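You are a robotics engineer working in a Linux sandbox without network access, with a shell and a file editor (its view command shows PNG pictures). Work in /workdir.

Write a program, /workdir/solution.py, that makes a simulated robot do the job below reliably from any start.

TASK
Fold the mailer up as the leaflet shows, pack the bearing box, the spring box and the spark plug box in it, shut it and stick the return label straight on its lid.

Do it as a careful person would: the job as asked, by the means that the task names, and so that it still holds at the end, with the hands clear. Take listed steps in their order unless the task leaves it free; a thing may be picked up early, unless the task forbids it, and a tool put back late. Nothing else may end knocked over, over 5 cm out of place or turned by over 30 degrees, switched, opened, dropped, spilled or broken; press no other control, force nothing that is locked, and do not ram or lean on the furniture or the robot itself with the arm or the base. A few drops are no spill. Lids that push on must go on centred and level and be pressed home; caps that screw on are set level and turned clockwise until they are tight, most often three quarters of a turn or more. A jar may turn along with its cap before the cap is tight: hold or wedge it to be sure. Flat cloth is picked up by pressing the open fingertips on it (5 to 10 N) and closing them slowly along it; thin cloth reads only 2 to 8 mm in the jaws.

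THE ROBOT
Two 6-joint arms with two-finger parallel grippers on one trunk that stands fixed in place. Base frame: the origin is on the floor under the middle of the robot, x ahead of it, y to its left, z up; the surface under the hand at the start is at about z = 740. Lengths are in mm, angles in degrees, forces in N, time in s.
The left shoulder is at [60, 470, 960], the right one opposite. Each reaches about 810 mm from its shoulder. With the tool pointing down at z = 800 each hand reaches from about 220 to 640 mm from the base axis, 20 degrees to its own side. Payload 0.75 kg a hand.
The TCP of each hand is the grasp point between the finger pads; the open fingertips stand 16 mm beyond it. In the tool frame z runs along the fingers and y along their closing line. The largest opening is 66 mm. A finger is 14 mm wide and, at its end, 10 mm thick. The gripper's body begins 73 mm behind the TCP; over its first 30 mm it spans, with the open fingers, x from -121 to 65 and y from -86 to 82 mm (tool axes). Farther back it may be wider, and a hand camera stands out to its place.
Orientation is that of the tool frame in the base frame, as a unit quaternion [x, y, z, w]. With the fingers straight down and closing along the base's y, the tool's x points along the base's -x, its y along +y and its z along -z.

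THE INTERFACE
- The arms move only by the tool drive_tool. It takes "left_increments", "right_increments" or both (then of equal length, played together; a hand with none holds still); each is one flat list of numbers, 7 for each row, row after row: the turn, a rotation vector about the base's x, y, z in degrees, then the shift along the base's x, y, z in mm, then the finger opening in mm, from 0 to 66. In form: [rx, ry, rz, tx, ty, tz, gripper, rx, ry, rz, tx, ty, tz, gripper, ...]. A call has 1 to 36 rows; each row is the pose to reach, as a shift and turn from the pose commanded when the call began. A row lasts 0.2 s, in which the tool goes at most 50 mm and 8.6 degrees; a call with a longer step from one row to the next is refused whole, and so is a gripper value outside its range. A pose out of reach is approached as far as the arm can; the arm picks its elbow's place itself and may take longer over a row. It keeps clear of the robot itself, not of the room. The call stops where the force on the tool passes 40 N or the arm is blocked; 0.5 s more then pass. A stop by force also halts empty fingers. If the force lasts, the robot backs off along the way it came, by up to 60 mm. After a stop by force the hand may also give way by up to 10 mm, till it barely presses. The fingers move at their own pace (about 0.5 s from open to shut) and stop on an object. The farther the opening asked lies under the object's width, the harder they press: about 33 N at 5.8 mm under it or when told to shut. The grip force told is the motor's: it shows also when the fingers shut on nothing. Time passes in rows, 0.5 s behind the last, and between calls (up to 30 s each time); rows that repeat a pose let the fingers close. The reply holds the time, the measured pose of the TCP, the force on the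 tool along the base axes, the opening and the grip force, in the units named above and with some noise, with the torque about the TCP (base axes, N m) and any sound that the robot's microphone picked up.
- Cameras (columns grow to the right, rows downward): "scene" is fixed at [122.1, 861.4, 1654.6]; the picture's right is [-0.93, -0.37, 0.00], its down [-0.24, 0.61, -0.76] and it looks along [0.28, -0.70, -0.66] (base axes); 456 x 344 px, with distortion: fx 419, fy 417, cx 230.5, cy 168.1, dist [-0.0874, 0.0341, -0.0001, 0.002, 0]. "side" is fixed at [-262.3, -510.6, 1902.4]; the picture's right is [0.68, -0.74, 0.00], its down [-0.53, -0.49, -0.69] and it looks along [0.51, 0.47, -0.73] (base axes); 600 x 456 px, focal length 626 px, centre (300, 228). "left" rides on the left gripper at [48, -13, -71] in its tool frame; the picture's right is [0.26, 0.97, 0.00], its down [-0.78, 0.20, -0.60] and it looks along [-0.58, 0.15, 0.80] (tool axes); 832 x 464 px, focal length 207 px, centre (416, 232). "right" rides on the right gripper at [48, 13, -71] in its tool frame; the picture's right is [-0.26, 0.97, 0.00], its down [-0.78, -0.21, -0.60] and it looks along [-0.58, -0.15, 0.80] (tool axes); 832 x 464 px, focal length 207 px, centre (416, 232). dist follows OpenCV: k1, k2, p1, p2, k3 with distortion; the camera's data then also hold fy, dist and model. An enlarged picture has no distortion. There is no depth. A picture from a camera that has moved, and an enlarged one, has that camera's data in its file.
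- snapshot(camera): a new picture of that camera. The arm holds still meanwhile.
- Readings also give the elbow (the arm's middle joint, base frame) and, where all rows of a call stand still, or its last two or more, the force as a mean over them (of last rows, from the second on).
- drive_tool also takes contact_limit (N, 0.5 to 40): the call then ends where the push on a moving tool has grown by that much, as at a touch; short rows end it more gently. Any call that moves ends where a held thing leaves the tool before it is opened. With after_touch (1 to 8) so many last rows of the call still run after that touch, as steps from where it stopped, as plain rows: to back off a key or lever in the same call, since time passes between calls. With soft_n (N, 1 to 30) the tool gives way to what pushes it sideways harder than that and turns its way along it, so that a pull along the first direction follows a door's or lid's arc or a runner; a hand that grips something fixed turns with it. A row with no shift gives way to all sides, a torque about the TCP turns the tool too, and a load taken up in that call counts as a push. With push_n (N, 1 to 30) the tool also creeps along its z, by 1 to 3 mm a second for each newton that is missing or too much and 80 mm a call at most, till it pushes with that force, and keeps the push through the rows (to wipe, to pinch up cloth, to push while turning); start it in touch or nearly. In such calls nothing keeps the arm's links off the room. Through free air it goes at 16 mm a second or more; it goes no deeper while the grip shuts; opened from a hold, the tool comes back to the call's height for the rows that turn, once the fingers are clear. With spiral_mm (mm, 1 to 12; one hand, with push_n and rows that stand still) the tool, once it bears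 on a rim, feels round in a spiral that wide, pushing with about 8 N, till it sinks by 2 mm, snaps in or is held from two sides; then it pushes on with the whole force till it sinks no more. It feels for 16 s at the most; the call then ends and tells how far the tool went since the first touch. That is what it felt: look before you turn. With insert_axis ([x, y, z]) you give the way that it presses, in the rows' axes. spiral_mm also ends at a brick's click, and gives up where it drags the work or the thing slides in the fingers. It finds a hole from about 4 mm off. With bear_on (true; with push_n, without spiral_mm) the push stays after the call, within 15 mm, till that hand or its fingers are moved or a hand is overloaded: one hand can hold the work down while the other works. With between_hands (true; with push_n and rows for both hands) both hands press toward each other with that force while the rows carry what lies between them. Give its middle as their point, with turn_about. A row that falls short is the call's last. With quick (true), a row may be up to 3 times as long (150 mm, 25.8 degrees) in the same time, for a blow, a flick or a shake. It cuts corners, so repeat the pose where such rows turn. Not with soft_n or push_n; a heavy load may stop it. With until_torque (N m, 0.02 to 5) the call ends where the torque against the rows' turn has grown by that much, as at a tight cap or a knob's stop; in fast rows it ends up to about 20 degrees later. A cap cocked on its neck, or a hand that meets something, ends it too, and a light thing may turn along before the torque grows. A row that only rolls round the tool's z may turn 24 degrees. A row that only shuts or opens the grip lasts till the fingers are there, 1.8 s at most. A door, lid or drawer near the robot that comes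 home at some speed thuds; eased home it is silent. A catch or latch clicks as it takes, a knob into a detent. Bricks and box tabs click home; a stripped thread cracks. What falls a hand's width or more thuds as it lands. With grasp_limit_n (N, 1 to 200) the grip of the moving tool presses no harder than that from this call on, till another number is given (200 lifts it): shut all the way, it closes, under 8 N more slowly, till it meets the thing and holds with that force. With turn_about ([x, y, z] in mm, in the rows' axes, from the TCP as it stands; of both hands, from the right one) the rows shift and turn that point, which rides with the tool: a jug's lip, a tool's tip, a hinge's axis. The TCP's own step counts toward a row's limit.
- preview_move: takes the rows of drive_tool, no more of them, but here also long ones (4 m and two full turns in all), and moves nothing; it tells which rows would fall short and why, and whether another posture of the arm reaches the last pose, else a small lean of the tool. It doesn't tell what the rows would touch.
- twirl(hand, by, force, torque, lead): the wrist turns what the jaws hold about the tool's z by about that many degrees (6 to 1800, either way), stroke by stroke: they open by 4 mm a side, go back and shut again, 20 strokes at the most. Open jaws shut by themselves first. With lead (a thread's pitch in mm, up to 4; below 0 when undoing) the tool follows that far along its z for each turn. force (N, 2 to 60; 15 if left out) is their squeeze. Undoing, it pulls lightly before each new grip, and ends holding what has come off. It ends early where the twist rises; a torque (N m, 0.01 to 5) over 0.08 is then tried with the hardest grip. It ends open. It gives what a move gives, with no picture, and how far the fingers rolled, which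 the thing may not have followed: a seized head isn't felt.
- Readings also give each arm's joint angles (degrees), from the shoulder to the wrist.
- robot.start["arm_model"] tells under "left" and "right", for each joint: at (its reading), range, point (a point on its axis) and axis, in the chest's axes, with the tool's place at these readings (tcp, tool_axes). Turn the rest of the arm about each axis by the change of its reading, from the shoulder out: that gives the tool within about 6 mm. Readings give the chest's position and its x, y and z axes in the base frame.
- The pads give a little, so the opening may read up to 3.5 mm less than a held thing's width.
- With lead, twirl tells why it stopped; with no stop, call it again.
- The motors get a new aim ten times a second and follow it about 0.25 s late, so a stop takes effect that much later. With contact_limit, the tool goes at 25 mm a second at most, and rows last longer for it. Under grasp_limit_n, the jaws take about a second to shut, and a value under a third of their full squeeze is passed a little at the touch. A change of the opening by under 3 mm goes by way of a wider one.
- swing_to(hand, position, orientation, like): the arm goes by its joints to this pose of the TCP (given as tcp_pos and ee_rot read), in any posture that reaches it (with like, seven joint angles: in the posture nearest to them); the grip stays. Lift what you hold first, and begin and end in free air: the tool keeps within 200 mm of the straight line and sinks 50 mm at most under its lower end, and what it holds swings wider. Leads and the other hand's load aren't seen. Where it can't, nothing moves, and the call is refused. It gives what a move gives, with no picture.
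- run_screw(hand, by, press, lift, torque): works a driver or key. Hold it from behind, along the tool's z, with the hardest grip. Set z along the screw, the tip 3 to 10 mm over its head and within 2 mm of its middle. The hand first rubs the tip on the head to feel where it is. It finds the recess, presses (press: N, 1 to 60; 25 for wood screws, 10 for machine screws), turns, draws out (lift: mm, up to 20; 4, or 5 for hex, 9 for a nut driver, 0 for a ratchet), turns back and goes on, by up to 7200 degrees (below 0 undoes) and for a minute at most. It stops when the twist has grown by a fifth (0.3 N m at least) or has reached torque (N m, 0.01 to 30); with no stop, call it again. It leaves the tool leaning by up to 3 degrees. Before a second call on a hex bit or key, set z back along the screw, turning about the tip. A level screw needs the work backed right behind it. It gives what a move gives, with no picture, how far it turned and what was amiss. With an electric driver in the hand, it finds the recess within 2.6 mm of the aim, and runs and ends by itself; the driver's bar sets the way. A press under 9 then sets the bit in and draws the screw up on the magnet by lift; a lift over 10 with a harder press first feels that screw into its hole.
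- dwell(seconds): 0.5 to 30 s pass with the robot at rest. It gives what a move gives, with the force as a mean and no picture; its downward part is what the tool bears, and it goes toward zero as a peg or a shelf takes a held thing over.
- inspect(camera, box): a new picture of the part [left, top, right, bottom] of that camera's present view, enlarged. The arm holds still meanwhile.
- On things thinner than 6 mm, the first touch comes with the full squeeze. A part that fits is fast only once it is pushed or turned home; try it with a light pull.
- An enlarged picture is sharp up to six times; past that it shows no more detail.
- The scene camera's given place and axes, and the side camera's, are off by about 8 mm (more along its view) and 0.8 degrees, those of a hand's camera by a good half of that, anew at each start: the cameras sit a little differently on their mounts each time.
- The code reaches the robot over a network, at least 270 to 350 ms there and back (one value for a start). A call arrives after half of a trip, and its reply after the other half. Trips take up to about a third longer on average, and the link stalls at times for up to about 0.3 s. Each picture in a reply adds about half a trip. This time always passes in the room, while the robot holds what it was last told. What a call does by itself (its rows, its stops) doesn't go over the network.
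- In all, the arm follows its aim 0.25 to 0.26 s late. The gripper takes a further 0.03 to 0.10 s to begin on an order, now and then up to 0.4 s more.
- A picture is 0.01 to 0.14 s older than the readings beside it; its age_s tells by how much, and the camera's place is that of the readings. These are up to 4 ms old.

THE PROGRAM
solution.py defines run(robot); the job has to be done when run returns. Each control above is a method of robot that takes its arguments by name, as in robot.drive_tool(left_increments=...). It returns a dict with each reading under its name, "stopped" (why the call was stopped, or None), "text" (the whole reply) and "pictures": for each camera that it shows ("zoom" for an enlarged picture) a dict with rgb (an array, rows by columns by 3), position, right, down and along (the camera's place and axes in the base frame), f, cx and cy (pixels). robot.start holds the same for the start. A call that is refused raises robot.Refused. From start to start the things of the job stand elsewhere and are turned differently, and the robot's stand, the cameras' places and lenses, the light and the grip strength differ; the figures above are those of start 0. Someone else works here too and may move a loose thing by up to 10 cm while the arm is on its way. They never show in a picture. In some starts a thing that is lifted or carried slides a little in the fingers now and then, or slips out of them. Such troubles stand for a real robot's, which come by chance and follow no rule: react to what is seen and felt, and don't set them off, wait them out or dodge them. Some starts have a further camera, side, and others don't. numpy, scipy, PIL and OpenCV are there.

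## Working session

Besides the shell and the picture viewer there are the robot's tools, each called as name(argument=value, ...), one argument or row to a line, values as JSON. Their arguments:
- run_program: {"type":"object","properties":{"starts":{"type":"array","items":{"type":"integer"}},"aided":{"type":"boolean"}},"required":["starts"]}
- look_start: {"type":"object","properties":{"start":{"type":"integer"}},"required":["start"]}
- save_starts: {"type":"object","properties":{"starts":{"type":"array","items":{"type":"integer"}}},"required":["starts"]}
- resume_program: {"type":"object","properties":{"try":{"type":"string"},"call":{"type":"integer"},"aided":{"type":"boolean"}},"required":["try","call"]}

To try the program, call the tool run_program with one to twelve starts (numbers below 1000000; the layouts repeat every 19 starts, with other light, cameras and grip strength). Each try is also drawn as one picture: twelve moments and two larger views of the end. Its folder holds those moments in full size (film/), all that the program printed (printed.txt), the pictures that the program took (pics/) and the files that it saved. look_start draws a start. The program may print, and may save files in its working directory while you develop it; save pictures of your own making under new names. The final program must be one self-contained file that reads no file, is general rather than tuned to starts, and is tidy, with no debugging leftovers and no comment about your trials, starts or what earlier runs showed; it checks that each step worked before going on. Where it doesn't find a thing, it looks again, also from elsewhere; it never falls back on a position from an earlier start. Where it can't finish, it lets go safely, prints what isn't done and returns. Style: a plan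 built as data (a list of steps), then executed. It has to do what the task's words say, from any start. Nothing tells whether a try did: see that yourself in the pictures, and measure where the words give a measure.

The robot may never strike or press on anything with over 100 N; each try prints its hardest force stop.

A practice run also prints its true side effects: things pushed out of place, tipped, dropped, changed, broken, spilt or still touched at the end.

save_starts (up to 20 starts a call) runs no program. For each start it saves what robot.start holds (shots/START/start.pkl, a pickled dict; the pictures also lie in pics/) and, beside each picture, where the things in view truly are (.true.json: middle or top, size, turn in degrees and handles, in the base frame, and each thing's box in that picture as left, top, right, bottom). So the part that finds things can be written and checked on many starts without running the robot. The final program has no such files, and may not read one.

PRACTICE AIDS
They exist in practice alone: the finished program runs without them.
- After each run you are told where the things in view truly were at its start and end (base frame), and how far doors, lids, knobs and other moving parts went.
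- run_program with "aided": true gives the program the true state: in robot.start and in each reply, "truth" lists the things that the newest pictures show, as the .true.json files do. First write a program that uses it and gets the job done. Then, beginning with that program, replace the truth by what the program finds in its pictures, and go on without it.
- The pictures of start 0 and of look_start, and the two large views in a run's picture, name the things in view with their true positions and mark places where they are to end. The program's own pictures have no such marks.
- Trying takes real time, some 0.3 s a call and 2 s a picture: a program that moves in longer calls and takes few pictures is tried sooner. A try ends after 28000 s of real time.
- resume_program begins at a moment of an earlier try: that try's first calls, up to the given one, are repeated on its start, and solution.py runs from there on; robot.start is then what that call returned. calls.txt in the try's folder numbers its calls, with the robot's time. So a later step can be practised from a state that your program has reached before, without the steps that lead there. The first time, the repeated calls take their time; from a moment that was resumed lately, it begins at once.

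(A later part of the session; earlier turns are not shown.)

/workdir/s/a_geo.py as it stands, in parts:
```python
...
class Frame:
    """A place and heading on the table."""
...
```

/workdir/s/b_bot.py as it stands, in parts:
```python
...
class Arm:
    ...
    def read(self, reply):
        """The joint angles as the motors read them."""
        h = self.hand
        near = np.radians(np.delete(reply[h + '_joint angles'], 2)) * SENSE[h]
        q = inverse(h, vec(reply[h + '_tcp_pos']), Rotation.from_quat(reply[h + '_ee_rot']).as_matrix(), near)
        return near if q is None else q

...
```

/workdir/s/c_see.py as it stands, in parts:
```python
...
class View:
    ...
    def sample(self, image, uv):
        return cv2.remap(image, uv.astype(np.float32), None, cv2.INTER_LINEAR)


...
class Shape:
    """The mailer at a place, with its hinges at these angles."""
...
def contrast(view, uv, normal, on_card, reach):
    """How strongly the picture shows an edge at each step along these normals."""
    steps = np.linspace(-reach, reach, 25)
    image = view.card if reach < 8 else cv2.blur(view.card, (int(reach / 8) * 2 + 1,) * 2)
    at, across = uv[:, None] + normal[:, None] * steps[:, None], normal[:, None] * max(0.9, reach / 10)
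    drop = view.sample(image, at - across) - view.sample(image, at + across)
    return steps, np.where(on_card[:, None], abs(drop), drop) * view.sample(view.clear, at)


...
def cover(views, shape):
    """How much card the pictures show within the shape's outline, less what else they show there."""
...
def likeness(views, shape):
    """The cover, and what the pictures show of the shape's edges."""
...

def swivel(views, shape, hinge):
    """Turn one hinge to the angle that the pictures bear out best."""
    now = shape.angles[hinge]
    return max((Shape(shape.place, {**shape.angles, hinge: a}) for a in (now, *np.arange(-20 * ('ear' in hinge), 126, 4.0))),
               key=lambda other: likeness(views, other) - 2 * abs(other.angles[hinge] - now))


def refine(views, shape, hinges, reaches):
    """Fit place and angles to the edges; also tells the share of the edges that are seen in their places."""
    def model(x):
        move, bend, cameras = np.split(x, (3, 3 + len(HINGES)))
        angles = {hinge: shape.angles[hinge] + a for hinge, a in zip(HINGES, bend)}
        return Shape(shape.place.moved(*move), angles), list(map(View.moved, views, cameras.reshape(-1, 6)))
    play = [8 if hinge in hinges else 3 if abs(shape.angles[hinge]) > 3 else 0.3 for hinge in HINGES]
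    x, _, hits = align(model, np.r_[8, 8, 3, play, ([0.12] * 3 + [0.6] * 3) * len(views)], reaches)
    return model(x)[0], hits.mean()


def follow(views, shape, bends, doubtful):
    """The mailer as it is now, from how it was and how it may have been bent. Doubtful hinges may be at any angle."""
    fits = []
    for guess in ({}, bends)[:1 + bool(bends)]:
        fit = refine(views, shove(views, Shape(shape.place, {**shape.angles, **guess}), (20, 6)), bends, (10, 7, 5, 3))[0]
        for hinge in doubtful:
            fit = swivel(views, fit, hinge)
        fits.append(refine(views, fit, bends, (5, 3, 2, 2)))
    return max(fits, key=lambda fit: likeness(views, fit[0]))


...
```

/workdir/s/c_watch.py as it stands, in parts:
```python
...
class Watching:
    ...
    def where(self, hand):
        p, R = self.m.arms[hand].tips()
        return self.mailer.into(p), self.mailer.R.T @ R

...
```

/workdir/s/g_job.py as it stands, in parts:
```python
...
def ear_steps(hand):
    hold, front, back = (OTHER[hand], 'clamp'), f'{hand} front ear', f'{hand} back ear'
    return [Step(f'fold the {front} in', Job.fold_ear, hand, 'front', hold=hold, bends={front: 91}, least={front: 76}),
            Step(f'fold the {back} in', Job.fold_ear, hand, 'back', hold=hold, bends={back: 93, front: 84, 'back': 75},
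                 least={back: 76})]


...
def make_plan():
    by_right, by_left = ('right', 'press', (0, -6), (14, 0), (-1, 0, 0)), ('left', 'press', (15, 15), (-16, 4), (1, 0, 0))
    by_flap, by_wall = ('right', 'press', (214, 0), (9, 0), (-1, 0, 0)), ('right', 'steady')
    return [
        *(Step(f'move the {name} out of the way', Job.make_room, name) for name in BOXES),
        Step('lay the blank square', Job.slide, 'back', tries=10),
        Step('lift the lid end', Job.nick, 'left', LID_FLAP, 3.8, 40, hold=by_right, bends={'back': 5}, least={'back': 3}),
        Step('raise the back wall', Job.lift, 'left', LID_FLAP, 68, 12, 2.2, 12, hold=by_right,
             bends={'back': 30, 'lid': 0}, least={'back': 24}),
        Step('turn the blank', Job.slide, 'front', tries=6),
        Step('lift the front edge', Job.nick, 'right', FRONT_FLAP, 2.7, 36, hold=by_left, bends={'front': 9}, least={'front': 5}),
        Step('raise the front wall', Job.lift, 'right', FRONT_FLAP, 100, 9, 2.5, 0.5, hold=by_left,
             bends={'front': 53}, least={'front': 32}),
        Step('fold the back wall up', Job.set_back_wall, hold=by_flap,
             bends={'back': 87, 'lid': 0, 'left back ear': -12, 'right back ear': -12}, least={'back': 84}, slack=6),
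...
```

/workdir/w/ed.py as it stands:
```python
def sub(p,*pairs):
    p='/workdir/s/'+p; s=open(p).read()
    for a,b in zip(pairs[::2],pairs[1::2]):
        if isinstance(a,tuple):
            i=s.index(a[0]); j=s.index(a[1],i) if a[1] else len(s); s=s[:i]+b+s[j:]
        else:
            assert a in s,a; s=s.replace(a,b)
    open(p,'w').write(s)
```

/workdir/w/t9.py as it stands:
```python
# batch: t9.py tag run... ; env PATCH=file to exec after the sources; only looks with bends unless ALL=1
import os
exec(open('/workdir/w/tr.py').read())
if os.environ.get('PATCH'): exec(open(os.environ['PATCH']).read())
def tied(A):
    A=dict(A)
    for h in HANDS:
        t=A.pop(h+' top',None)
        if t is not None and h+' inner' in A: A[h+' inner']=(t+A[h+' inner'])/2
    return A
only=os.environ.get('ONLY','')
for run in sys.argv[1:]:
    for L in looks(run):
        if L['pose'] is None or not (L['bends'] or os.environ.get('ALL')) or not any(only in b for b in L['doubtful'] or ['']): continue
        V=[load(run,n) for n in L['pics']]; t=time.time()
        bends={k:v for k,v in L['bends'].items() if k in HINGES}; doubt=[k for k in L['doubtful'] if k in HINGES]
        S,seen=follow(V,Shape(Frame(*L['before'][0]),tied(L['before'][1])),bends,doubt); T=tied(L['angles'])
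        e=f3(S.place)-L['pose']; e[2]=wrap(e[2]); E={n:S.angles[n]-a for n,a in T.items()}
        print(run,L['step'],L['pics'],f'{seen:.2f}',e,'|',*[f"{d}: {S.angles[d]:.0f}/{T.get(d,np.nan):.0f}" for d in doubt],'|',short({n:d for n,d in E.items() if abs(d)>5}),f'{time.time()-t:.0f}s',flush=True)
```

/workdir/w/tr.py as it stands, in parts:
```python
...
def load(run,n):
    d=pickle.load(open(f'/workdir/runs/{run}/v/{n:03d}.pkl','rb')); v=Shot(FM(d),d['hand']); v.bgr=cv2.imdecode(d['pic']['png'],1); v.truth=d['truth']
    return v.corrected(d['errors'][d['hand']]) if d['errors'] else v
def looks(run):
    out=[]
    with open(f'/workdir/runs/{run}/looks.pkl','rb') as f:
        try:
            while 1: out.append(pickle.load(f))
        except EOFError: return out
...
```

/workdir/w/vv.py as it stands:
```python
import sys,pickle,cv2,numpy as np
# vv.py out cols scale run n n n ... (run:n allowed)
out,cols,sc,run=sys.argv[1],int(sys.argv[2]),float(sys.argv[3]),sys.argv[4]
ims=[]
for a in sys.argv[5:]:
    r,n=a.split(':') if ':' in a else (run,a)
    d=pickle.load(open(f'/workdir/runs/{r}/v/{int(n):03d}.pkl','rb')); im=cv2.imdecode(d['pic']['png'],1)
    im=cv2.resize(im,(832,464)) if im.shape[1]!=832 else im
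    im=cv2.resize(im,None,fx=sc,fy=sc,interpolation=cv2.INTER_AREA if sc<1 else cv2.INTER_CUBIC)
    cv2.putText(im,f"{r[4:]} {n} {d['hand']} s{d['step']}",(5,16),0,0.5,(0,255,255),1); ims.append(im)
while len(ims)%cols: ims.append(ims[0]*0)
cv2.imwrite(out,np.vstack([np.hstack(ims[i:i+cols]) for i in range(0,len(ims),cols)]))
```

View /tmp/a.png

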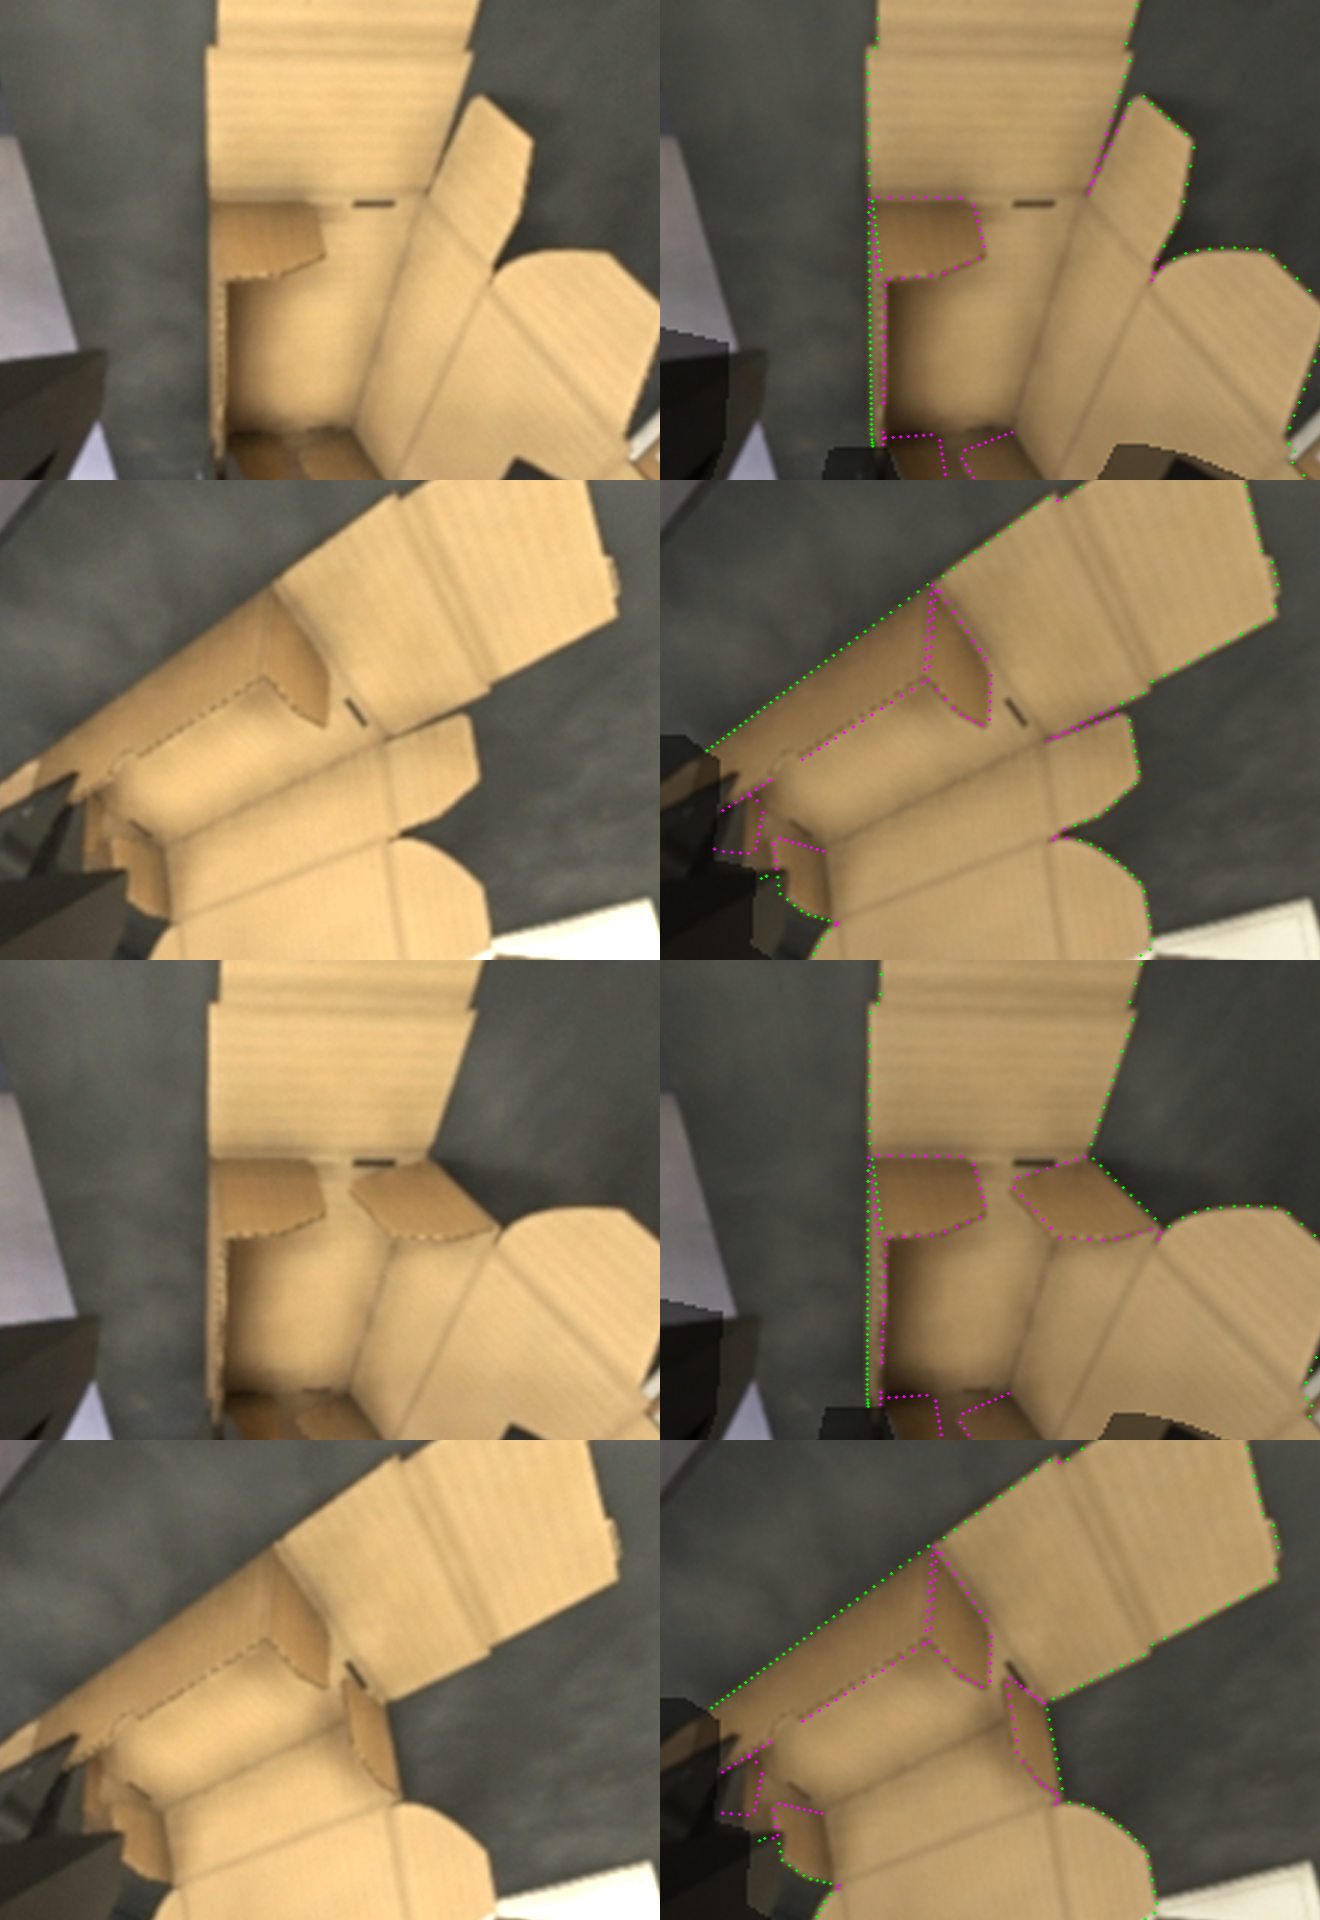

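```bash
cd /workdir; python3 - <<'E'
exec(open('w/ed.py').read())
sub('s/c_see.py','''    drop = view.sample(image, at - across) - view.sample(image, at + across)
    return steps, np.where(on_card[:, None], abs(drop), drop) * view.sample(view.clear, at)''',
'''    drop = sum(view.sample(image, at + aside - across) - view.sample(image, at + aside + across)
               for aside in np.multiply.outer((-1.2, 0, 1.2), normal[:, None, ::-1] * (1, -1))) / 3
    return steps, np.where(on_card[:, None], 2.2 * abs(drop), drop) * view.sample(view.clear, at)''',
'''"""How strongly the picture shows an edge at each step along these normals."""''','''"""How strongly the picture shows an edge at each step along these normals; edges before other card are fainter."""''')
E
export OMP_NUM_THREADS=1; (ONLY=ear python3 w/t9.py 064_start0 064_start3 064_start6 064_start8 064_start15 > /tmp/o1 2>&1 & ONLY=ear python3 w/t9.py 066_start2 066_start3 066_start6 066_start8 > /tmp/o2 2>&1; wait); cat /tmp/o1 /tmp/o2
```

```text
064_start0 12 [62, 63] 0.89 [ 0.5 -1.4 -0.1] | right front ear: 88/91 |  2s
064_start0 13 [64, 65] 0.88 [-0.2 -1.  -0.1] | right back ear: 91/nan |  2s
064_start0 15 [69, 70] 0.88 [0.4 1.3 0.1] | left front ear: 92/91 |  2s
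064_start0 16 [71, 72] 0.87 [-0.3  1.3 -0.1] | left back ear: 95/nan |  2s
064_start3 12 [64, 65] 0.90 [-0.1 -0.7 -0.1] | right front ear: 91/91 |  2s
064_start3 13 [66, 67] 0.92 [-0.3 -0.7 -0.2] | right back ear: 92/nan |  2s
064_start3 15 [79, 80] 0.86 [-0.2  1.   0.3] | left front ear: 90/91 |  2s
064_start3 16 [81, 82] 0.81 [-0.7  0.4  0.1] | left back ear: 88/nan |  2s
064_start3 19 [89, 90, 91, 92] 0.84 [-0.9 -0.1  0. ] | left outer: 44/48 left inner: 54/53 left front ear: 95/91 left back ear: 91/nan |  12s
064_start3 19 [94, 95, 96, 97] 0.82 [-0.8 -0.3  0.1] | left outer: 42/45 left inner: 49/48 left front ear: 92/91 left back ear: 95/nan |  14s
064_start6 12 [64, 65] 0.90 [-0.1 -0.6 -0.2] | right front ear: 91/91 |  2s
064_start6 13 [66, 67] 0.90 [-0.2 -0.3 -0.1] | right back ear: 94/nan |  3s
064_start8 12 [57, 58] 0.86 [-0.4 -1.4 -0.1] | right front ear: 90/91 |  2s
064_start8 13 [59, 60] 0.86 [-0.3 -1.2 -0.1] | right back ear: 88/nan |  2s
064_start8 15 [68, 69] 0.85 [-0.6  0.2  0.3] | left front ear: -1/91 | lfe=-92 2s
064_start8 16 [70, 71] 0.73 [-0.5  0.   0.3] | left back ear: 74/nan | front=-5 2s
064_start8 16 [72, 73] 0.74 [-0.6 -0.2  0.2] | left back ear: 79/nan |  2s
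064_start8 19 [80, 81, 82, 83] 0.83 [-0.4 -1.  -0.2] | left outer: 45/49 left inner: 54/53 left front ear: 96/91 left back ear: 96/nan |  11s
064_start8 19 [85, 86, 87, 88] 0.80 [-0.5 -0.8 -0.3] | left outer: 47/50 left inner: 55/54 left front ear: 93/91 left back ear: 92/nan |  12s
064_start15 12 [72, 73] 0.90 [ 0.6 -1.8 -0.2] | right front ear: 91/91 |  2s
064_start15 13 [74, 75] 0.93 [ 0.4 -1.4 -0.2] | right back ear: 90/nan |  2s
064_start15 15 [79, 80] 0.91 [-0.1  0.1  0.1] | left front ear: 92/91 |  2s
064_start15 16 [81, 82] 0.85 [-0.5  0.   0.1] | left back ear: 92/nan |  2s
066_start2 12 [62, 63] 0.89 [ 0.1 -1.2 -0.3] | right front ear: 93/91 |  2s
066_start2 13 [64, 65] 0.91 [ 0.3 -1.3 -0. ] | right back ear: 95/nan |  2s
066_start2 15 [69, 70] 0.83 [0.8 0.9 0.2] | left front ear: 91/92 |  2s
066_start2 16 [71, 72] 0.82 [ 0.7  0.7 -0.1] | left back ear: 93/nan | lfe=-5 2s
066_start2 19 [92, 93, 94, 95] 0.83 [-0.2 -0.4 -0.1] | left outer: 48/52 left inner: 44/43 left front ear: 94/90 left back ear: 96/nan |  13s
066_start3 12 [60, 61] 0.90 [ 0.2 -0.9 -0.1] | right front ear: 92/91 |  2s
066_start3 13 [62, 63] 0.91 [-0.5 -0.4 -0.2] | right back ear: 92/nan |  2s
066_start3 15 [68, 69] 0.87 [-0.1  1.2  0.2] | left front ear: 92/91 |  2s
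066_start3 16 [70, 71] 0.81 [-0.6  0.6  0.2] | left back ear: 91/nan |  2s
066_start6 12 [62, 63] 0.90 [ 0.1 -0.7 -0.1] | right front ear: 92/91 |  2s
066_start6 13 [64, 65] 0.92 [-0.3 -0.  -0.1] | right back ear: 92/nan |  2s
066_start6 15 [70, 71] 0.86 [-0.4  1.7  0.3] | left front ear: 92/91 |  2s
066_start6 16 [72, 73] 0.82 [-0.1  1.9  0.2] | left back ear: 92/nan |  2s
066_start8 12 [55, 56] 0.88 [-0.3 -1.4 -0. ] | right front ear: 91/91 |  2s
066_start8 13 [57, 58] 0.88 [ 0.1 -1.2 -0. ] | right back ear: 88/nan |  2s
066_start8 15 [63, 64] 0.83 [-0.1  0.6  0.2] | left front ear: -1/91 | lfe=-92 2s
066_start8 16 [65, 66] 0.77 [-0.4  0.2  0.2] | left back ear: 68/nan |  2s
066_start8 16 [67, 68] 0.75 [-1.   0.2  0.2] | left back ear: 76/nan |  2s
066_start8 19 [88, 89, 90, 91] 0.80 [-0.7 -0.8 -0.1] | left outer: 48/52 left inner: 48/47 left front ear: 93/91 left back ear: 93/nan |  11sTraceback (most recent call last):
  File "<stdin>", line 2, in <module>
  File "<string>", line 2, in sub
FileNotFoundError: [Errno 2] No such file or directory: '/workdir/s/s/c_see.py'
```

```bash
cd /workdir; cat w/ed.py; python3 - <<'E' || exit
exec(open('w/ed.py').read())
sub('c_see.py','''    drop = view.sample(image, at - across) - view.sample(image, at + across)
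    return steps, np.where(on_card[:, None], abs(drop), drop) * view.sample(view.clear, at)''',
'''    drop = sum(view.sample(image, at + aside - across) - view.sample(image, at + aside + across)
               for aside in np.multiply.outer((-1.2, 0, 1.2), normal[:, None, ::-1] * (1, -1))) / 3
    return steps, np.where(on_card[:, None], 2.2 * abs(drop), drop) * view.sample(view.clear, at)''',
'''"""How strongly the picture shows an edge at each step along these normals."""''','''"""How strongly the picture shows an edge at each step along these normals; edges before other card are fainter."""''')
E
export OMP_NUM_THREADS=1; (ONLY=ear python3 w/t9.py 064_start0 064_start3 064_start6 064_start8 064_start15 > /tmp/o1 2>&1 & ONLY=ear python3 w/t9.py 066_start2 066_start3 066_start6 066_start8 > /tmp/o2 2>&1; wait); cat /tmp/o1 /tmp/o2 | cut -c5-
```

```text
def sub(p,*pairs):
    p='/workdir/s/'+p; s=open(p).read()
    for a,b in zip(pairs[::2],pairs[1::2]):
        if isinstance(a,tuple):
            i=s.index(a[0]); j=s.index(a[1],i) if a[1] else len(s); s=s[:i]+b+s[j:]
        else:
            assert a in s,a; s=s.replace(a,b)
    open(p,'w').write(s)
start0 12 [62, 63] 0.87 [ 0.5 -1.3 -0.2] | right front ear: 76/91 | rfe=-15 2s
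start0 13 [64, 65] 0.87 [-0.2 -1.  -0.1] | right back ear: 91/nan |  2s
start0 15 [69, 70] 0.90 [0.5 1.3 0.1] | left front ear: 93/91 |  2s
start0 16 [71, 72] 0.94 [-0.2  1.3 -0.1] | left back ear: 96/nan |  2s
start3 12 [64, 65] 0.90 [-0.1 -0.8 -0.1] | right front ear: 91/91 |  2s
start3 13 [66, 67] 0.91 [-0.3 -0.8 -0.2] | right back ear: 92/nan |  2s
start3 15 [79, 80] 0.88 [-0.3  0.9  0.3] | left front ear: 91/91 |  2s
start3 16 [81, 82] 0.86 [-0.7  0.4  0.1] | left back ear: 92/nan |  2s
start3 19 [89, 90, 91, 92] 0.86 [-0.9 -0.1  0. ] | left outer: 45/48 left inner: 54/53 left front ear: 94/91 left back ear: 91/nan |  12s
start3 19 [94, 95, 96, 97] 0.85 [-0.8 -0.3  0.1] | left outer: 42/45 left inner: 49/48 left front ear: 93/91 left back ear: 92/nan |  12s
start6 12 [64, 65] 0.89 [-0.1 -0.5 -0.2] | right front ear: 88/91 |  2s
start6 13 [66, 67] 0.91 [-0.2 -0.3 -0.1] | right back ear: 94/nan |  2s
start8 12 [57, 58] 0.89 [-0.3 -1.4 -0.2] | right front ear: 88/91 |  2s
start8 13 [59, 60] 0.88 [-0.2 -1.2 -0.1] | right back ear: 88/nan |  2s
start8 15 [68, 69] 0.86 [-0.6  0.3  0.3] | left front ear: -1/91 | lfe=-93 2s
start8 16 [70, 71] 0.82 [-0.3  0.   0.3] | left back ear: 91/nan | lfe=-8 2s
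start8 16 [72, 73] 0.84 [-0.6 -0.1  0.2] | left back ear: 95/nan |  2s
start8 19 [80, 81, 82, 83] 0.86 [-0.5 -1.  -0.2] | left outer: 48/49 left inner: 53/53 left front ear: 96/91 left back ear: 94/nan |  12s
start8 19 [85, 86, 87, 88] 0.84 [-0.6 -0.9 -0.2] | left outer: 51/50 left inner: 55/54 left front ear: 99/91 left back ear: 92/nan | lfe=8 11s
start15 12 [72, 73] 0.91 [ 0.7 -1.7 -0.2] | right front ear: 86/91 |  2s
start15 13 [74, 75] 0.92 [ 0.5 -1.4 -0.2] | right back ear: 90/nan |  2s
start15 15 [79, 80] 0.91 [-0.1  0.1  0.1] | left front ear: 92/91 |  2s
start15 16 [81, 82] 0.89 [-0.4  0.   0.1] | left back ear: 93/nan |  2s
start2 12 [62, 63] 0.92 [ 0.2 -1.2 -0.3] | right front ear: 93/91 |  2s
start2 13 [64, 65] 0.90 [ 0.4 -1.3 -0.1] | right back ear: 95/nan |  2s
start2 15 [69, 70] 0.90 [0.8 0.9 0.2] | left front ear: 91/92 |  2s
start2 16 [71, 72] 0.89 [ 0.8  0.6 -0.1] | left back ear: 94/nan |  2s
start2 19 [92, 93, 94, 95] 0.85 [-0.2 -0.3 -0.1] | left outer: 48/52 left inner: 44/43 left front ear: 93/90 left back ear: 92/nan |  13s
start3 12 [60, 61] 0.89 [ 0.2 -0.9 -0.1] | right front ear: 88/91 |  2s
start3 13 [62, 63] 0.93 [-0.4 -0.3 -0.2] | right back ear: 92/nan |  2s
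start3 15 [68, 69] 0.91 [-0.1  1.2  0.2] | left front ear: 92/91 |  3s
start3 16 [70, 71] 0.88 [-0.7  0.6  0.2] | left back ear: 92/nan |  3s
start6 12 [62, 63] 0.93 [ 0.2 -0.7 -0.2] | right front ear: 93/91 |  2s
start6 13 [64, 65] 0.93 [-0.2 -0.  -0.1] | right back ear: 94/nan |  2s
start6 15 [70, 71] 0.89 [-0.3  1.6  0.3] | left front ear: 92/91 |  2s
start6 16 [72, 73] 0.83 [-0.3  1.9  0.1] | left back ear: 94/nan |  2s
start8 12 [55, 56] 0.90 [-0.3 -1.4 -0.1] | right front ear: 88/91 |  2s
start8 13 [57, 58] 0.90 [ 0.1 -1.3 -0. ] | right back ear: 88/nan |  2s
start8 15 [63, 64] 0.85 [-0.2  0.7  0.1] | left front ear: 91/91 |  2s
start8 16 [65, 66] 0.85 [-0.3  0.2  0.2] | left back ear: 91/nan |  2s
start8 16 [67, 68] 0.83 [-0.9  0.2  0.3] | left back ear: 93/nan | front=-5 3s
start8 19 [88, 89, 90, 91] 0.83 [-0.8 -0.8 -0.1] | left outer: 49/52 left inner: 48/47 left front ear: 94/91 left back ear: 95/nan |  12s
```

```bash
cd /workdir; cat > w/t7.py <<'E'
exec(open('/workdir/w/tr.py').read())
def tied(A): return {k:v for k,v in A.items() if not k.endswith('top')}
for run in ('064_start8','064_start0','066_start8','066_start6'):
  LL=looks(run)
  for i,L in enumerate(LL):
    ears=[e for e in L['doubtful'] if 'front ear' in e]
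    if ears and len(L['doubtful'])==1:
      for K,tag in ((LL[i-1],'before'),(L,'after ')):
        V=[load(run,n) for n in K['pics']]; A=tied({**K['got'][1],**K['angles']}); P=Frame(*K['got'][0]); ear=ears[0]
        S=refine(V,Shape(P,A),[],(3,2,2))[0]; A=S.angles; P=S.place
        print(run,K['pics'],ear,tag,f'{A[ear]:.0f}')
        for v in V:
            print('   ',[(a,int(cover([v],Shape(P,{**A,ear:a}))-cover([v],Shape(P,A))),int(likeness([v],Shape(P,{**A,ear:a}))-likeness([v],Shape(P,A)))) for a in (-10,0,30,60,70,76,83,90,97,105,120)])
E
python3 w/t7.py
```

```text
064_start8 [56] right front ear before -12
    [(-10, -13, -34), (0, -205, -359), (30, -205, -428), (60, -205, -516), (70, -205, -527), (76, -205, -517), (83, -205, -485), (90, -205, -465), (97, -205, -457), (105, -205, -467), (120, -205, -486)]
064_start8 [57, 58] right front ear after  91
    [(-10, -218, -403), (0, 0, -115), (30, 0, -227), (60, 0, -114), (70, 0, -33), (76, 0, 0), (83, 0, 27), (90, 0, 0), (97, 0, -10), (105, 0, -103), (120, 0, -221)]
    [(-10, -53, -339), (0, 0, -277), (30, 0, -240), (60, 0, -79), (70, 0, -47), (76, 0, -25), (83, 0, 13), (90, 0, 2), (97, 0, -11), (105, 0, -109), (120, 0, -183)]
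064_start8 [67] left front ear before -12
    [(-10, -51, -74), (0, -99, -169), (30, -99, -250), (60, -99, -335), (70, -99, -334), (76, -99, -332), (83, -99, -296), (90, -99, -286), (97, -99, -274), (105, -99, -271), (120, -99, -288)]
064_start8 [68, 69] left front ear after  92
    [(-10, -39, -54), (0, 0, -50), (30, 0, -189), (60, 0, -138), (70, 0, -86), (76, 0, -49), (83, 0, -12), (90, 0, 0), (97, 0, -31), (105, 0, -80), (120, 0, -112)]
    [(-10, -25, -140), (0, 0, -96), (30, 0, -174), (60, 0, -119), (70, 0, -71), (76, 0, -49), (83, 0, -28), (90, 0, -5), (97, 0, -20), (105, 0, -70), (120, 0, -95)]
064_start0 [61] right front ear before -10
    [(-10, 0, 0), (0, -113, -144), (30, -113, -186), (60, -113, -295), (70, -113, -309), (76, -113, -306), (83, -113, -260), (90, -113, -245), (97, -113, -236), (105, -113, -245), (120, -113, -276)]
064_start0 [62, 63] right front ear after  90
    [(-10, -94, -251), (0, 0, -130), (30, 0, -239), (60, 0, -100), (70, 0, -30), (76, 0, 4), (83, 0, 22), (90, 0, 0), (97, 0, -24), (105, 0, -99), (120, 0, -210)]
    [(-10, -20, -324), (0, 0, -299), (30, 0, -249), (60, 0, -106), (70, 0, -49), (76, 0, -22), (83, 0, -6), (90, 0, 0), (97, 0, -40), (105, 0, -140), (120, 0, -187)]
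064_start0 [68] left front ear before -10
    [(-10, 0, -2), (0, -172, -264), (30, -172, -307), (60, -172, -400), (70, -172, -405), (76, -172, -401), (83, -172, -371), (90, -172, -337), (97, -172, -327), (105, -172, -330), (120, -172, -350)]
064_start0 [69, 70] left front ear after  92
    [(-10, -143, -395), (0, 0, -161), (30, 0, -286), (60, 0, -228), (70, 0, -158), (76, 0, -112), (83, 0, -19), (90, 0, 1), (97, 0, -2), (105, 0, -114), (120, 0, -198)]
    [(-10, -23, -253), (0, 0, -219), (30, 0, -289), (60, 0, -223), (70, 0, -173), (76, 0, -145), (83, 0, -39), (90, 0, 1), (97, 0, -3), (105, 0, -132), (120, 0, -186)]
066_start8 [54] right front ear before -9
    [(-10, -4, -12), (0, -181, -314), (30, -208, -410), (60, -208, -507), (70, -208, -535), (76, -208, -527), (83, -208, -491), (90, -208, -465), (97, -208, -462), (105, -208, -462), (120, -208, -493)]
066_start8 [55, 56] right front ear after  91
    [(-10, -251, -458), (0, -12, -120), (30, 0, -203), (60, 0, -110), (70, 0, -36), (76, 0, 0), (83, 0, 24), (90, 0, 0), (97, 0, -2), (105, 0, -87), (120, 0, -203)]
    [(-10, -50, -335), (0, 0, -284), (30, 0, -255), (60, 0, -97), (70, 0, -62), (76, 0, -38), (83, 0, 12), (90, 0, 4), (97, 0, -15), (105, 0, -104), (120, 0, -201)]
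066_start8 [62] left front ear before -9
    [(-10, 0, 2), (0, -57, -77), (30, -57, -192), (60, -57, -257), (70, -57, -256), (76, -57, -247), (83, -57, -207), (90, -57, -199), (97, -57, -189), (105, -57, -187), (120, -57, -203)]
066_start8 [63, 64] left front ear after  91
    [(-10, -56, -93), (0, 0, -36), (30, 0, -189), (60, 0, -128), (70, 0, -89), (76, 0, -56), (83, 0, -6), (90, 0, 1), (97, 0, -29), (105, 0, -70), (120, 0, -106)]
    [(-10, 0, -143), (0, 0, -133), (30, 0, -205), (60, 0, -135), (70, 0, -80), (76, 0, -59), (83, 0, -50), (90, 0, 0), (97, 0, -31), (105, 0, -93), (120, 0, -125)]
066_start6 [61] right front ear before -12
    [(-10, -34, -48), (0, -247, -400), (30, -247, -413), (60, -247, -500), (70, -247, -532), (76, -247, -541), (83, -247, -509), (90, -247, -473), (97, -247, -457), (105, -247, -459), (120, -247, -492)]
066_start6 [62, 63] right front ear after  92
    [(-10, -182, -456), (0, 4, -161), (30, 0, -259), (60, 0, -170), (70, 0, -89), (76, 0, -57), (83, 0, -6), (90, 0, -2), (97, 0, -4), (105, 0, -102), (120, 0, -227)]
    [(-10, 7, -303), (0, 0, -307), (30, 0, -273), (60, 0, -127), (70, 0, -62), (76, 0, -52), (83, 0, -12), (90, 0, 1), (97, 0, -4), (105, 0, -87), (120, 0, -206)]
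066_start6 [69] left front ear before -11
    [(-10, -7, -18), (0, -106, -122), (30, -106, -178), (60, -106, -280), (70, -106, -282), (76, -106, -266), (83, -106, -220), (90, -106, -207), (97, -106, -207), (105, -106, -205), (120, -106, -238)]
066_start6 [70, 71] left front ear after  92
    [(-10, -57, -241), (0, 0, -133), (30, 0, -290), (60, 0, -217), (70, 0, -161), (76, 0, -110), (83, 0, -38), (90, 0, 2), (97, 0, -11), (105, 0, -120), (120, 0, -199)]
    [(-10, -16, -317), (0, 0, -284), (30, 0, -250), (60, 0, -190), (70, 0, -154), (76, 0, -120), (83, 0, -33), (90, 0, -1), (97, 0, -13), (105, 0, -96), (120, 0, -180)]
```

```bash
cd /workdir; python3 - <<'E' || exit
exec(open('w/ed.py').read())
sub('c_see.py',('def swivel(','def refine('),'''def swivel(views, shape, hinge, likely):
    """Turn one hinge to the angle that the pictures bear out best; in doubt, toward the likely one."""
    angles = shape.angles[hinge], *np.arange(-20 * ('ear' in hinge), 126, 4.0)
    return max((Shape(shape.place, {**shape.angles, hinge: a}) for a in angles),
               key=lambda other: likeness(views, other) - 3 * min(abs(other.angles[hinge] - likely), 20))


''','fit = swivel(views, fit, hinge)','fit = swivel(views, fit, hinge, bends[hinge])')
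sub('g_job.py','least={front: 76}','least={front: 68}','least={back: 76})]','least={back: 68})]')
E
export OMP_NUM_THREADS=1; (python3 w/t9.py 064_start0 064_start3 064_start8 064_start15 064_start11 > /tmp/o1 2>&1 & python3 w/t9.py 066_start2 066_start3 066_start6 066_start8 066_start11 > /tmp/o2 2>&1; wait); cat /tmp/o1 /tmp/o2 | sed 's/_start/_/; s/\[[0-9, ]*\] //; s/left /l/g; s/right /r/g' | sort -s -k2,2n | cut -c1-150 | awk '{print}' | grep -v "^[0-9_]* 1[2356] .*ear: \(8[6-9]\|9[0-6]\)/.*|  [0-9]*s"
```

```text
064_0 4 0.98 [-0.3  1.  -0. ] | back: 5/6 |  1s
064_3 4 0.97 [-0.8  0.4  0. ] | back: 4/5 |  2s
064_8 4 0.96 [-0.5  0.8  0.1] | back: 4/5 |  2s
064_15 4 0.97 [-0.4  0.  -0.1] | back: 4/5 |  1s
064_11 4 0.95 [-1.3  0.4 -0.4] | back: 3/5 |  1s
066_2 4 0.97 [-0.1  0.7 -0.2] | back: 3/4 |  1s
066_3 4 0.97 [-0.9  0.4  0. ] | back: 4/5 |  2s
066_6 4 0.96 [-0.7  1.3  0. ] | back: 4/5 |  1s
066_8 4 0.97 [-0.4  0.4  0. ] | back: 5/5 |  1s
066_11 4 0.95 [-1.   0.4 -0.2] | back: 4/5 |  2s
064_0 5 0.97 [-0.5  0.8  0.1] | back: 32/30 |  1s
064_3 5 0.96 [-0.9  0.3  0. ] | back: 31/31 |  2s
064_8 5 0.90 [-0.5  0.6  0.1] | back: 32/30 |  2s
064_15 5 0.96 [-0.2 -0.4 -0. ] | back: 30/30 |  2s
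064_11 5 0.85 [-1.8 -0.1 -0.4] | back: 30/31 |  1s
066_2 5 0.95 [-0.2  0.4 -0.1] | back: 31/30 |  1s
066_3 5 0.95 [-0.5  0.4  0.1] | back: 31/30 |  2s
066_6 5 0.86 [-0.5  1.2  0.2] | back: 32/31 |  1s
066_8 5 0.90 [-0.2  0.5  0.1] | back: 32/30 |  2s
066_11 5 0.87 [-1.8  0.2 -0.3] | back: 30/31 |  2s
064_0 7 0.93 [-0.6 -0.7  0.1] | front: 10/9 |  1s
064_3 7 0.94 [-0.5 -0.6 -0. ] | front: 7/7 |  2s
064_8 7 0.88 [-0.1 -0.8 -0.1] | front: 8/8 |  2s
064_15 7 0.92 [-0.  -1.1 -0.1] | front: 9/9 |  2s
066_2 7 0.94 [ 0.1 -1.  -0. ] | front: 10/11 |  2s
066_3 7 0.95 [-0.6 -0.4 -0.1] | front: 9/9 |  2s
066_6 7 0.94 [-0.3 -0.4  0. ] | front: 10/9 |  1s
066_8 7 0.87 [-0.4 -0.7 -0.1] | front: 8/7 |  2s
066_11 7 0.96 [-0.3 -1.4  0. ] | front: 9/10 |  2s
064_0 8 0.96 [-0.4 -0.7 -0. ] | front: 54/53 |  2s
064_3 8 0.93 [-0.5 -0.4 -0. ] | front: 53/52 |  2s
064_8 8 0.87 [-0.3 -0.8 -0. ] | front: 54/53 |  2s
064_15 8 0.92 [-0.2 -1.2  0. ] | front: 53/52 |  2s
066_2 8 0.91 [ 0.  -0.9 -0.1] | front: 54/53 |  2s
066_3 8 0.93 [-0.4 -0.3 -0.1] | front: 53/52 |  2s
066_6 8 0.88 [-0.8  0.1 -0.1] | front: 55/54 |  2s
066_8 8 0.90 [-0.4 -0.4 -0.1] | front: 53/52 |  2s
066_11 8 0.94 [-0.6 -1.6  0. ] | front: 54/53 |  2s
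064_0 9 0.94 [-0.7  1.3  0. ] | back: 88/88 |  2s
064_3 9 0.91 [-1.   0.8 -0.1] | back: 87/86 |  2s
064_8 9 0.89 [-0.8  0.6  0. ] | back: 86/86 |  3s
064_15 9 0.92 [-0.9  0.9 -0. ] | back: 88/87 |  2s
066_2 9 0.90 [-0.8  0.7 -0.2] | back: 82/82 |  2s
066_3 9 0.89 [-1.2  0.8  0.2] | back: 87/86 |  2s
066_6 9 0.90 [-0.6  2.1  0.1] | back: 86/86 |  3s
066_8 9 0.90 [-0.6  1.   0. ] | back: 87/87 |  3s
066_11 9 0.90 [-0.8  0.4 -0.2] | back: 80/80 |  2s
064_0 10 0.87 [-0.4  1.4  0.1] | front: 88/87 |  2s
064_3 10 0.88 [-0.2  1.   0.1] | front: 89/88 |  2s
064_8 10 0.84 [-0.4  0.9  0.4] | front: 88/88 |  2s
064_15 10 0.88 [-0.6  0.3 -0. ] | front: 90/89 |  2s
066_2 10 0.82 [ 0.1  1.1 -0.1] | front: 88/88 |  2s
066_3 10 0.84 [-0.5  1.   0.4] | front: 87/87 |  2s
066_6 10 0.89 [-0.8  1.9  0.1] | front: 88/88 |  1s
066_8 10 0.82 [-0.4  0.8  0.1] | front: 87/87 |  3s
066_11 10 0.86 [-0.3  0.1  0.1] | front: 89/88 |  2s
064_8 16 0.82 [-0.3  0.   0.3] | lback ear: 92/nan | lfe=-8 2s
066_8 16 0.83 [-0.9  0.2  0.3] | lback ear: 93/nan | front=-5 2s
064_0 17 0.89 [0.1 1.8 0.1] | back: 89/88 |  1s
064_3 17 0.87 [-0.5  0.4  0.3] | back: 87/87 |  3s
064_8 17 0.81 [-0.6  0.2  0.2] | back: 87/86 | front=-5 2s
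064_15 17 0.86 [-0.   0.6  0. ] | back: 88/88 |  2s
066_2 17 0.86 [0.8 1.  0.1] | back: 83/83 |  2s
066_3 17 0.86 [-0.2  0.7  0.2] | back: 86/86 |  2s
066_6 17 0.90 [-0.2  1.5  0.2] | back: 87/86 |  2s
066_8 17 0.81 [-0.4  0.2  0.3] | back: 88/87 |  2s
066_11 17 0.85 [0.8 0.2 0.2] | back: 82/80 |  2s
066_11 17 0.85 [ 0.7 -0.1  0.2] | back: 81/80 |  1s
066_11 17 0.86 [0.9 0.3 0.1] | back: 81/80 |  2s
066_11 17 0.84 [0.5 0.2 0.2] | back: 81/80 |  2s
064_0 18 0.91 [ 0.2  1.3 -0.1] | linner: 8/nan |  1s
064_3 18 0.89 [-0.3  1.   0.3] | linner: 7/nan |  2s
064_8 18 0.81 [-0.7  0.3  0.2] | linner: 8/nan |  2s
064_15 18 0.87 [-0.2  0.4  0.1] | linner: 8/nan |  2s
066_2 18 0.85 [0.9 0.8 0.2] | linner: 8/nan |  2s
066_3 18 0.86 [0.  0.8 0.3] | linner: 8/nan |  2s
066_6 18 0.88 [-0.7  2.1  0.2] | linner: 7/nan |  2s
066_8 18 0.82 [-0.3  0.4  0.2] | linner: 7/nan | front=-6 2s
064_0 19 0.90 [ 0.5 -0.4  0.3] | louter: 88/nan linner: 88/89 |  2s
064_3 19 0.81 [-0.3  1.   0.3] | louter: 48/nan linner: 51/nan |  4s
064_3 19 0.86 [-0.9 -0.1  0. ] | louter: 45/48 linner: 54/53 lfront ear: 94/91 lback ear: 91/nan |  11s
064_3 19 0.85 [-0.8 -0.3  0.1] | louter: 42/45 linner: 49/48 lfront ear: 93/91 lback ear: 92/nan |  12s
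064_8 19 0.80 [ 0.5 -0.  -0. ] | louter: 47/nan linner: 52/nan | front=-5 3s
064_8 19 0.86 [-0.5 -1.  -0.2] | louter: 48/49 linner: 53/53 lfront ear: 96/91 lback ear: 93/nan |  12s
064_8 19 0.85 [-0.6 -0.8 -0.2] | louter: 51/50 linner: 55/54 lfront ear: 99/91 lback ear: 93/nan | lfe=8 11s
064_15 19 0.82 [ 0.  -1.1  0.2] | louter: 89/nan linner: 89/89 |  3s
066_2 19 0.77 [1.  1.5 0. ] | louter: 47/nan linner: 54/nan | front=-6 3s
066_2 19 0.85 [-0.2 -0.4 -0.1] | louter: 48/52 linner: 44/43 lfront ear: 91/90 lback ear: 92/nan |  14s
066_2 19 0.76 [ 1.   1.6 -0. ] | louter: 49/nan linner: 54/nan | front=-7 3s
066_3 19 0.89 [-0.  -0.   0.3] | louter: 89/nan linner: 90/nan |  3s
066_6 19 0.84 [0.3 1.3 0.2] | louter: 89/nan linner: 88/nan |  3s
066_8 19 0.77 [-0.2  0.1 -0. ] | louter: 48/nan linner: 57/nan | front=-7 3s
066_8 19 0.83 [-0.8 -0.8 -0.1] | louter: 49/52 linner: 48/47 lfront ear: 94/91 lback ear: 95/nan |  11s
066_8 19 0.81 [-0.1  0.1  0.1] | louter: 46/nan linner: 53/nan | front=-6 4s
064_0 21 0.85 [ 0.1 -1.8 -0.1] | rinner: 8/nan |  2s
064_15 21 0.82 [ 0.7 -1.6 -0.3] | rinner: 7/nan | li=-5 2s
066_3 21 0.81 [-0.1 -0.9 -0.1] | rinner: 8/nan |  2s
066_6 21 0.84 [ 0.3 -0.7 -0.3] | rinner: 7/nan |  2s
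064_0 22 0.81 [ 0.5 -1.3  0.1] | router: -1/nan rinner: 14/nan |  4s
064_0 22 0.80 [ 0.2 -0.9 -0.2] | router: 89/nan rinner: 89/nan |  4s
064_15 22 0.82 [ 1.  -0.4 -0.4] | router: 89/nan rinner: 91/nan | li=-5 3s
066_3 22 0.76 [ 0.2  0.2 -0.2] | router: 89/nan rinner: 88/nan |  3s
066_6 22 0.80 [ 0.5  0.6 -0.3] | router: 89/nan rinner: 91/nan |  4s
064_0 26 0.78 [ 0.4  0.5 -0.1] | rwing: 95/nan | lo=-5 rfe=-6 2s
064_15 26 0.81 [ 1.   0.3 -0.1] | rwing: 94/nan |  2s
066_3 26 0.86 [ 0.2  0.9 -0.1] | rwing: 96/nan |  2s
066_6 26 0.86 [0.6 1.3 0.1] | rwing: 97/nan |  2s
064_0 27 0.88 [ 0.4 -0.8  0.4] | lwing: 93/nan |  2s
064_15 27 0.79 [-0.1 -0.9  0.3] | lwing: 91/nan | ri=-7 rbe=-8 2s
066_3 27 0.83 [-0.  -1.3  0.2] | lwing: 92/nan |  2s
066_6 27 0.82 [0.1 0.5 0.4] | lwing: 93/nan |  2s
064_0 28 0.87 [ 0.3 -0.7  0.3] | tuck: 51/49 |  2s
064_15 28 0.81 [-0. -1.  0.] | tuck: 50/50 | ri=-7 rbe=-9 2s
066_3 28 0.81 [-0.  -0.8  0.1] | tuck: 50/49 |  2s
066_6 28 0.78 [-0.5  0.   0.3] | tuck: 50/50 |  2s
064_0 29 0.84 [ 0.6 -0.5  0.3] | lid: 90/92 |  2s
064_15 29 0.80 [-0.2 -1.2  0.1] | lid: 91/91 | ri=-8 rbe=-9 2s
066_3 29 0.82 [-0.3 -0.3  0.3] | lid: 90/91 |  2s
066_6 29 0.82 [-0.4  0.2  0.2] | lid: 92/91 |  2s
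064_0 31 0.82 [ 0.6 -0.3  0.1] | | ri=-7 2s
064_15 31 0.83 [ 0.1 -0.6  0.1] | |  2s
066_3 31 0.83 [-0.4  0.1  0.1] | |  2s
066_6 31 0.81 [ 0.   0.8 -0.3] | |  2s
```

```bash
cd /workdir; sed -i "s/bends={'back': 5}, least={'back': 3})/bends={'back': 5}, least={'back': 2})/" s/g_job.py; sed -n '/stick the label/,$p' runs/066_start3/log.txt; ls runs/066_start3/v | tail -16 | tr '\n' ' '; n=$(ls runs/066_start3/v | wc -l); python3 w/vv.py /tmp/a.png 2 1 066_start3 $(seq $((n-12)) $((n-3)))
```

```text
== 30 t1453 stick the label on
        t1459 r[189,-25,139] e[-1,0,-1] F6
        t1466 l[-214,-55,245] e[1,1,0] g66 F4 r[214,-54,245] e[-1,0,0] g66 F4
    look[131, 132]  [372.1  68.5 -90.4] front=88 back=92 lid=92 tuck=86 lo=90 li=90 lfe=90 lbe=90 lw=92 ro=90 ri=90 rfe=90 rbe=90 rw=95  ERR [-0.9 -0.1 -0. ] 
        t1473 r[443,-326,1070] e[0,0,0] g66 F8
        t1480 r[66,-50,52] e[0,1,1] g66 F2
        t1491 r[16,-26,3] e[0,1,3] F15
        t1496 r[15,-23,90] e[-1,-1,0] F6
        t1506 r[17,-24,30] e[1,0,2] F6
        t1514 l[-59,11,60] e[1,1,0] F6 r[15,-26,14] e[-1,0,2] F6
        t1517 l[-1,21,4] e[-1,-1,2] F18
        t1521 r[42,-40,20] e[-1,-1,0] g9 F8
        t1523 r[50,-43,94] e[0,0,-1] g9 F7 l[-59,10,60] e[1,0,0] F8
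== 31 t1523 press the label down
        t1530 l[-215,-57,244] e[-1,0,-1] g66 F5 r[214,-54,244] e[-1,0,-1] g66 F4
    look[138, 139]  [372.7  67.9 -90.4] front=87 back=91 lid=93 tuck=85 lo=90 li=90 lfe=90 lbe=90 lw=92 ro=90 ri=90 rfe=90 rbe=90 rw=95  ERR [-0.7 -0.3  0.2] 
        t1557 l[-29,-1,70] e[1,-1,0] F9
        t1562 l[-213,-57,244] e[1,0,-1] g66 F6 r[213,-53,252] e[0,0,0] g66 F1
        t1570 l[-193,-130,275] e[1,2,0] g66 F6 r[195,-128,274] e[-1,1,-1] g66 F6
    look[140, 141, 142, 143]  [372.9  68.5 -90.5] front=89 back=92 lid=93 tuck=85 lo=90 li=90 lfe=90 lbe=90 lw=92 ro=90 ri=90 rfe=90 rbe=90 rw=95  ERR [-0.5  0.   0.1] 
130.pkl 131.pkl 132.pkl 133.pkl 134.pkl 135.pkl 136.pkl 137.pkl 138.pkl 139.pkl 140.pkl 141.pkl 142.pkl 143.pkl 144.pkl 145.pkl 
```

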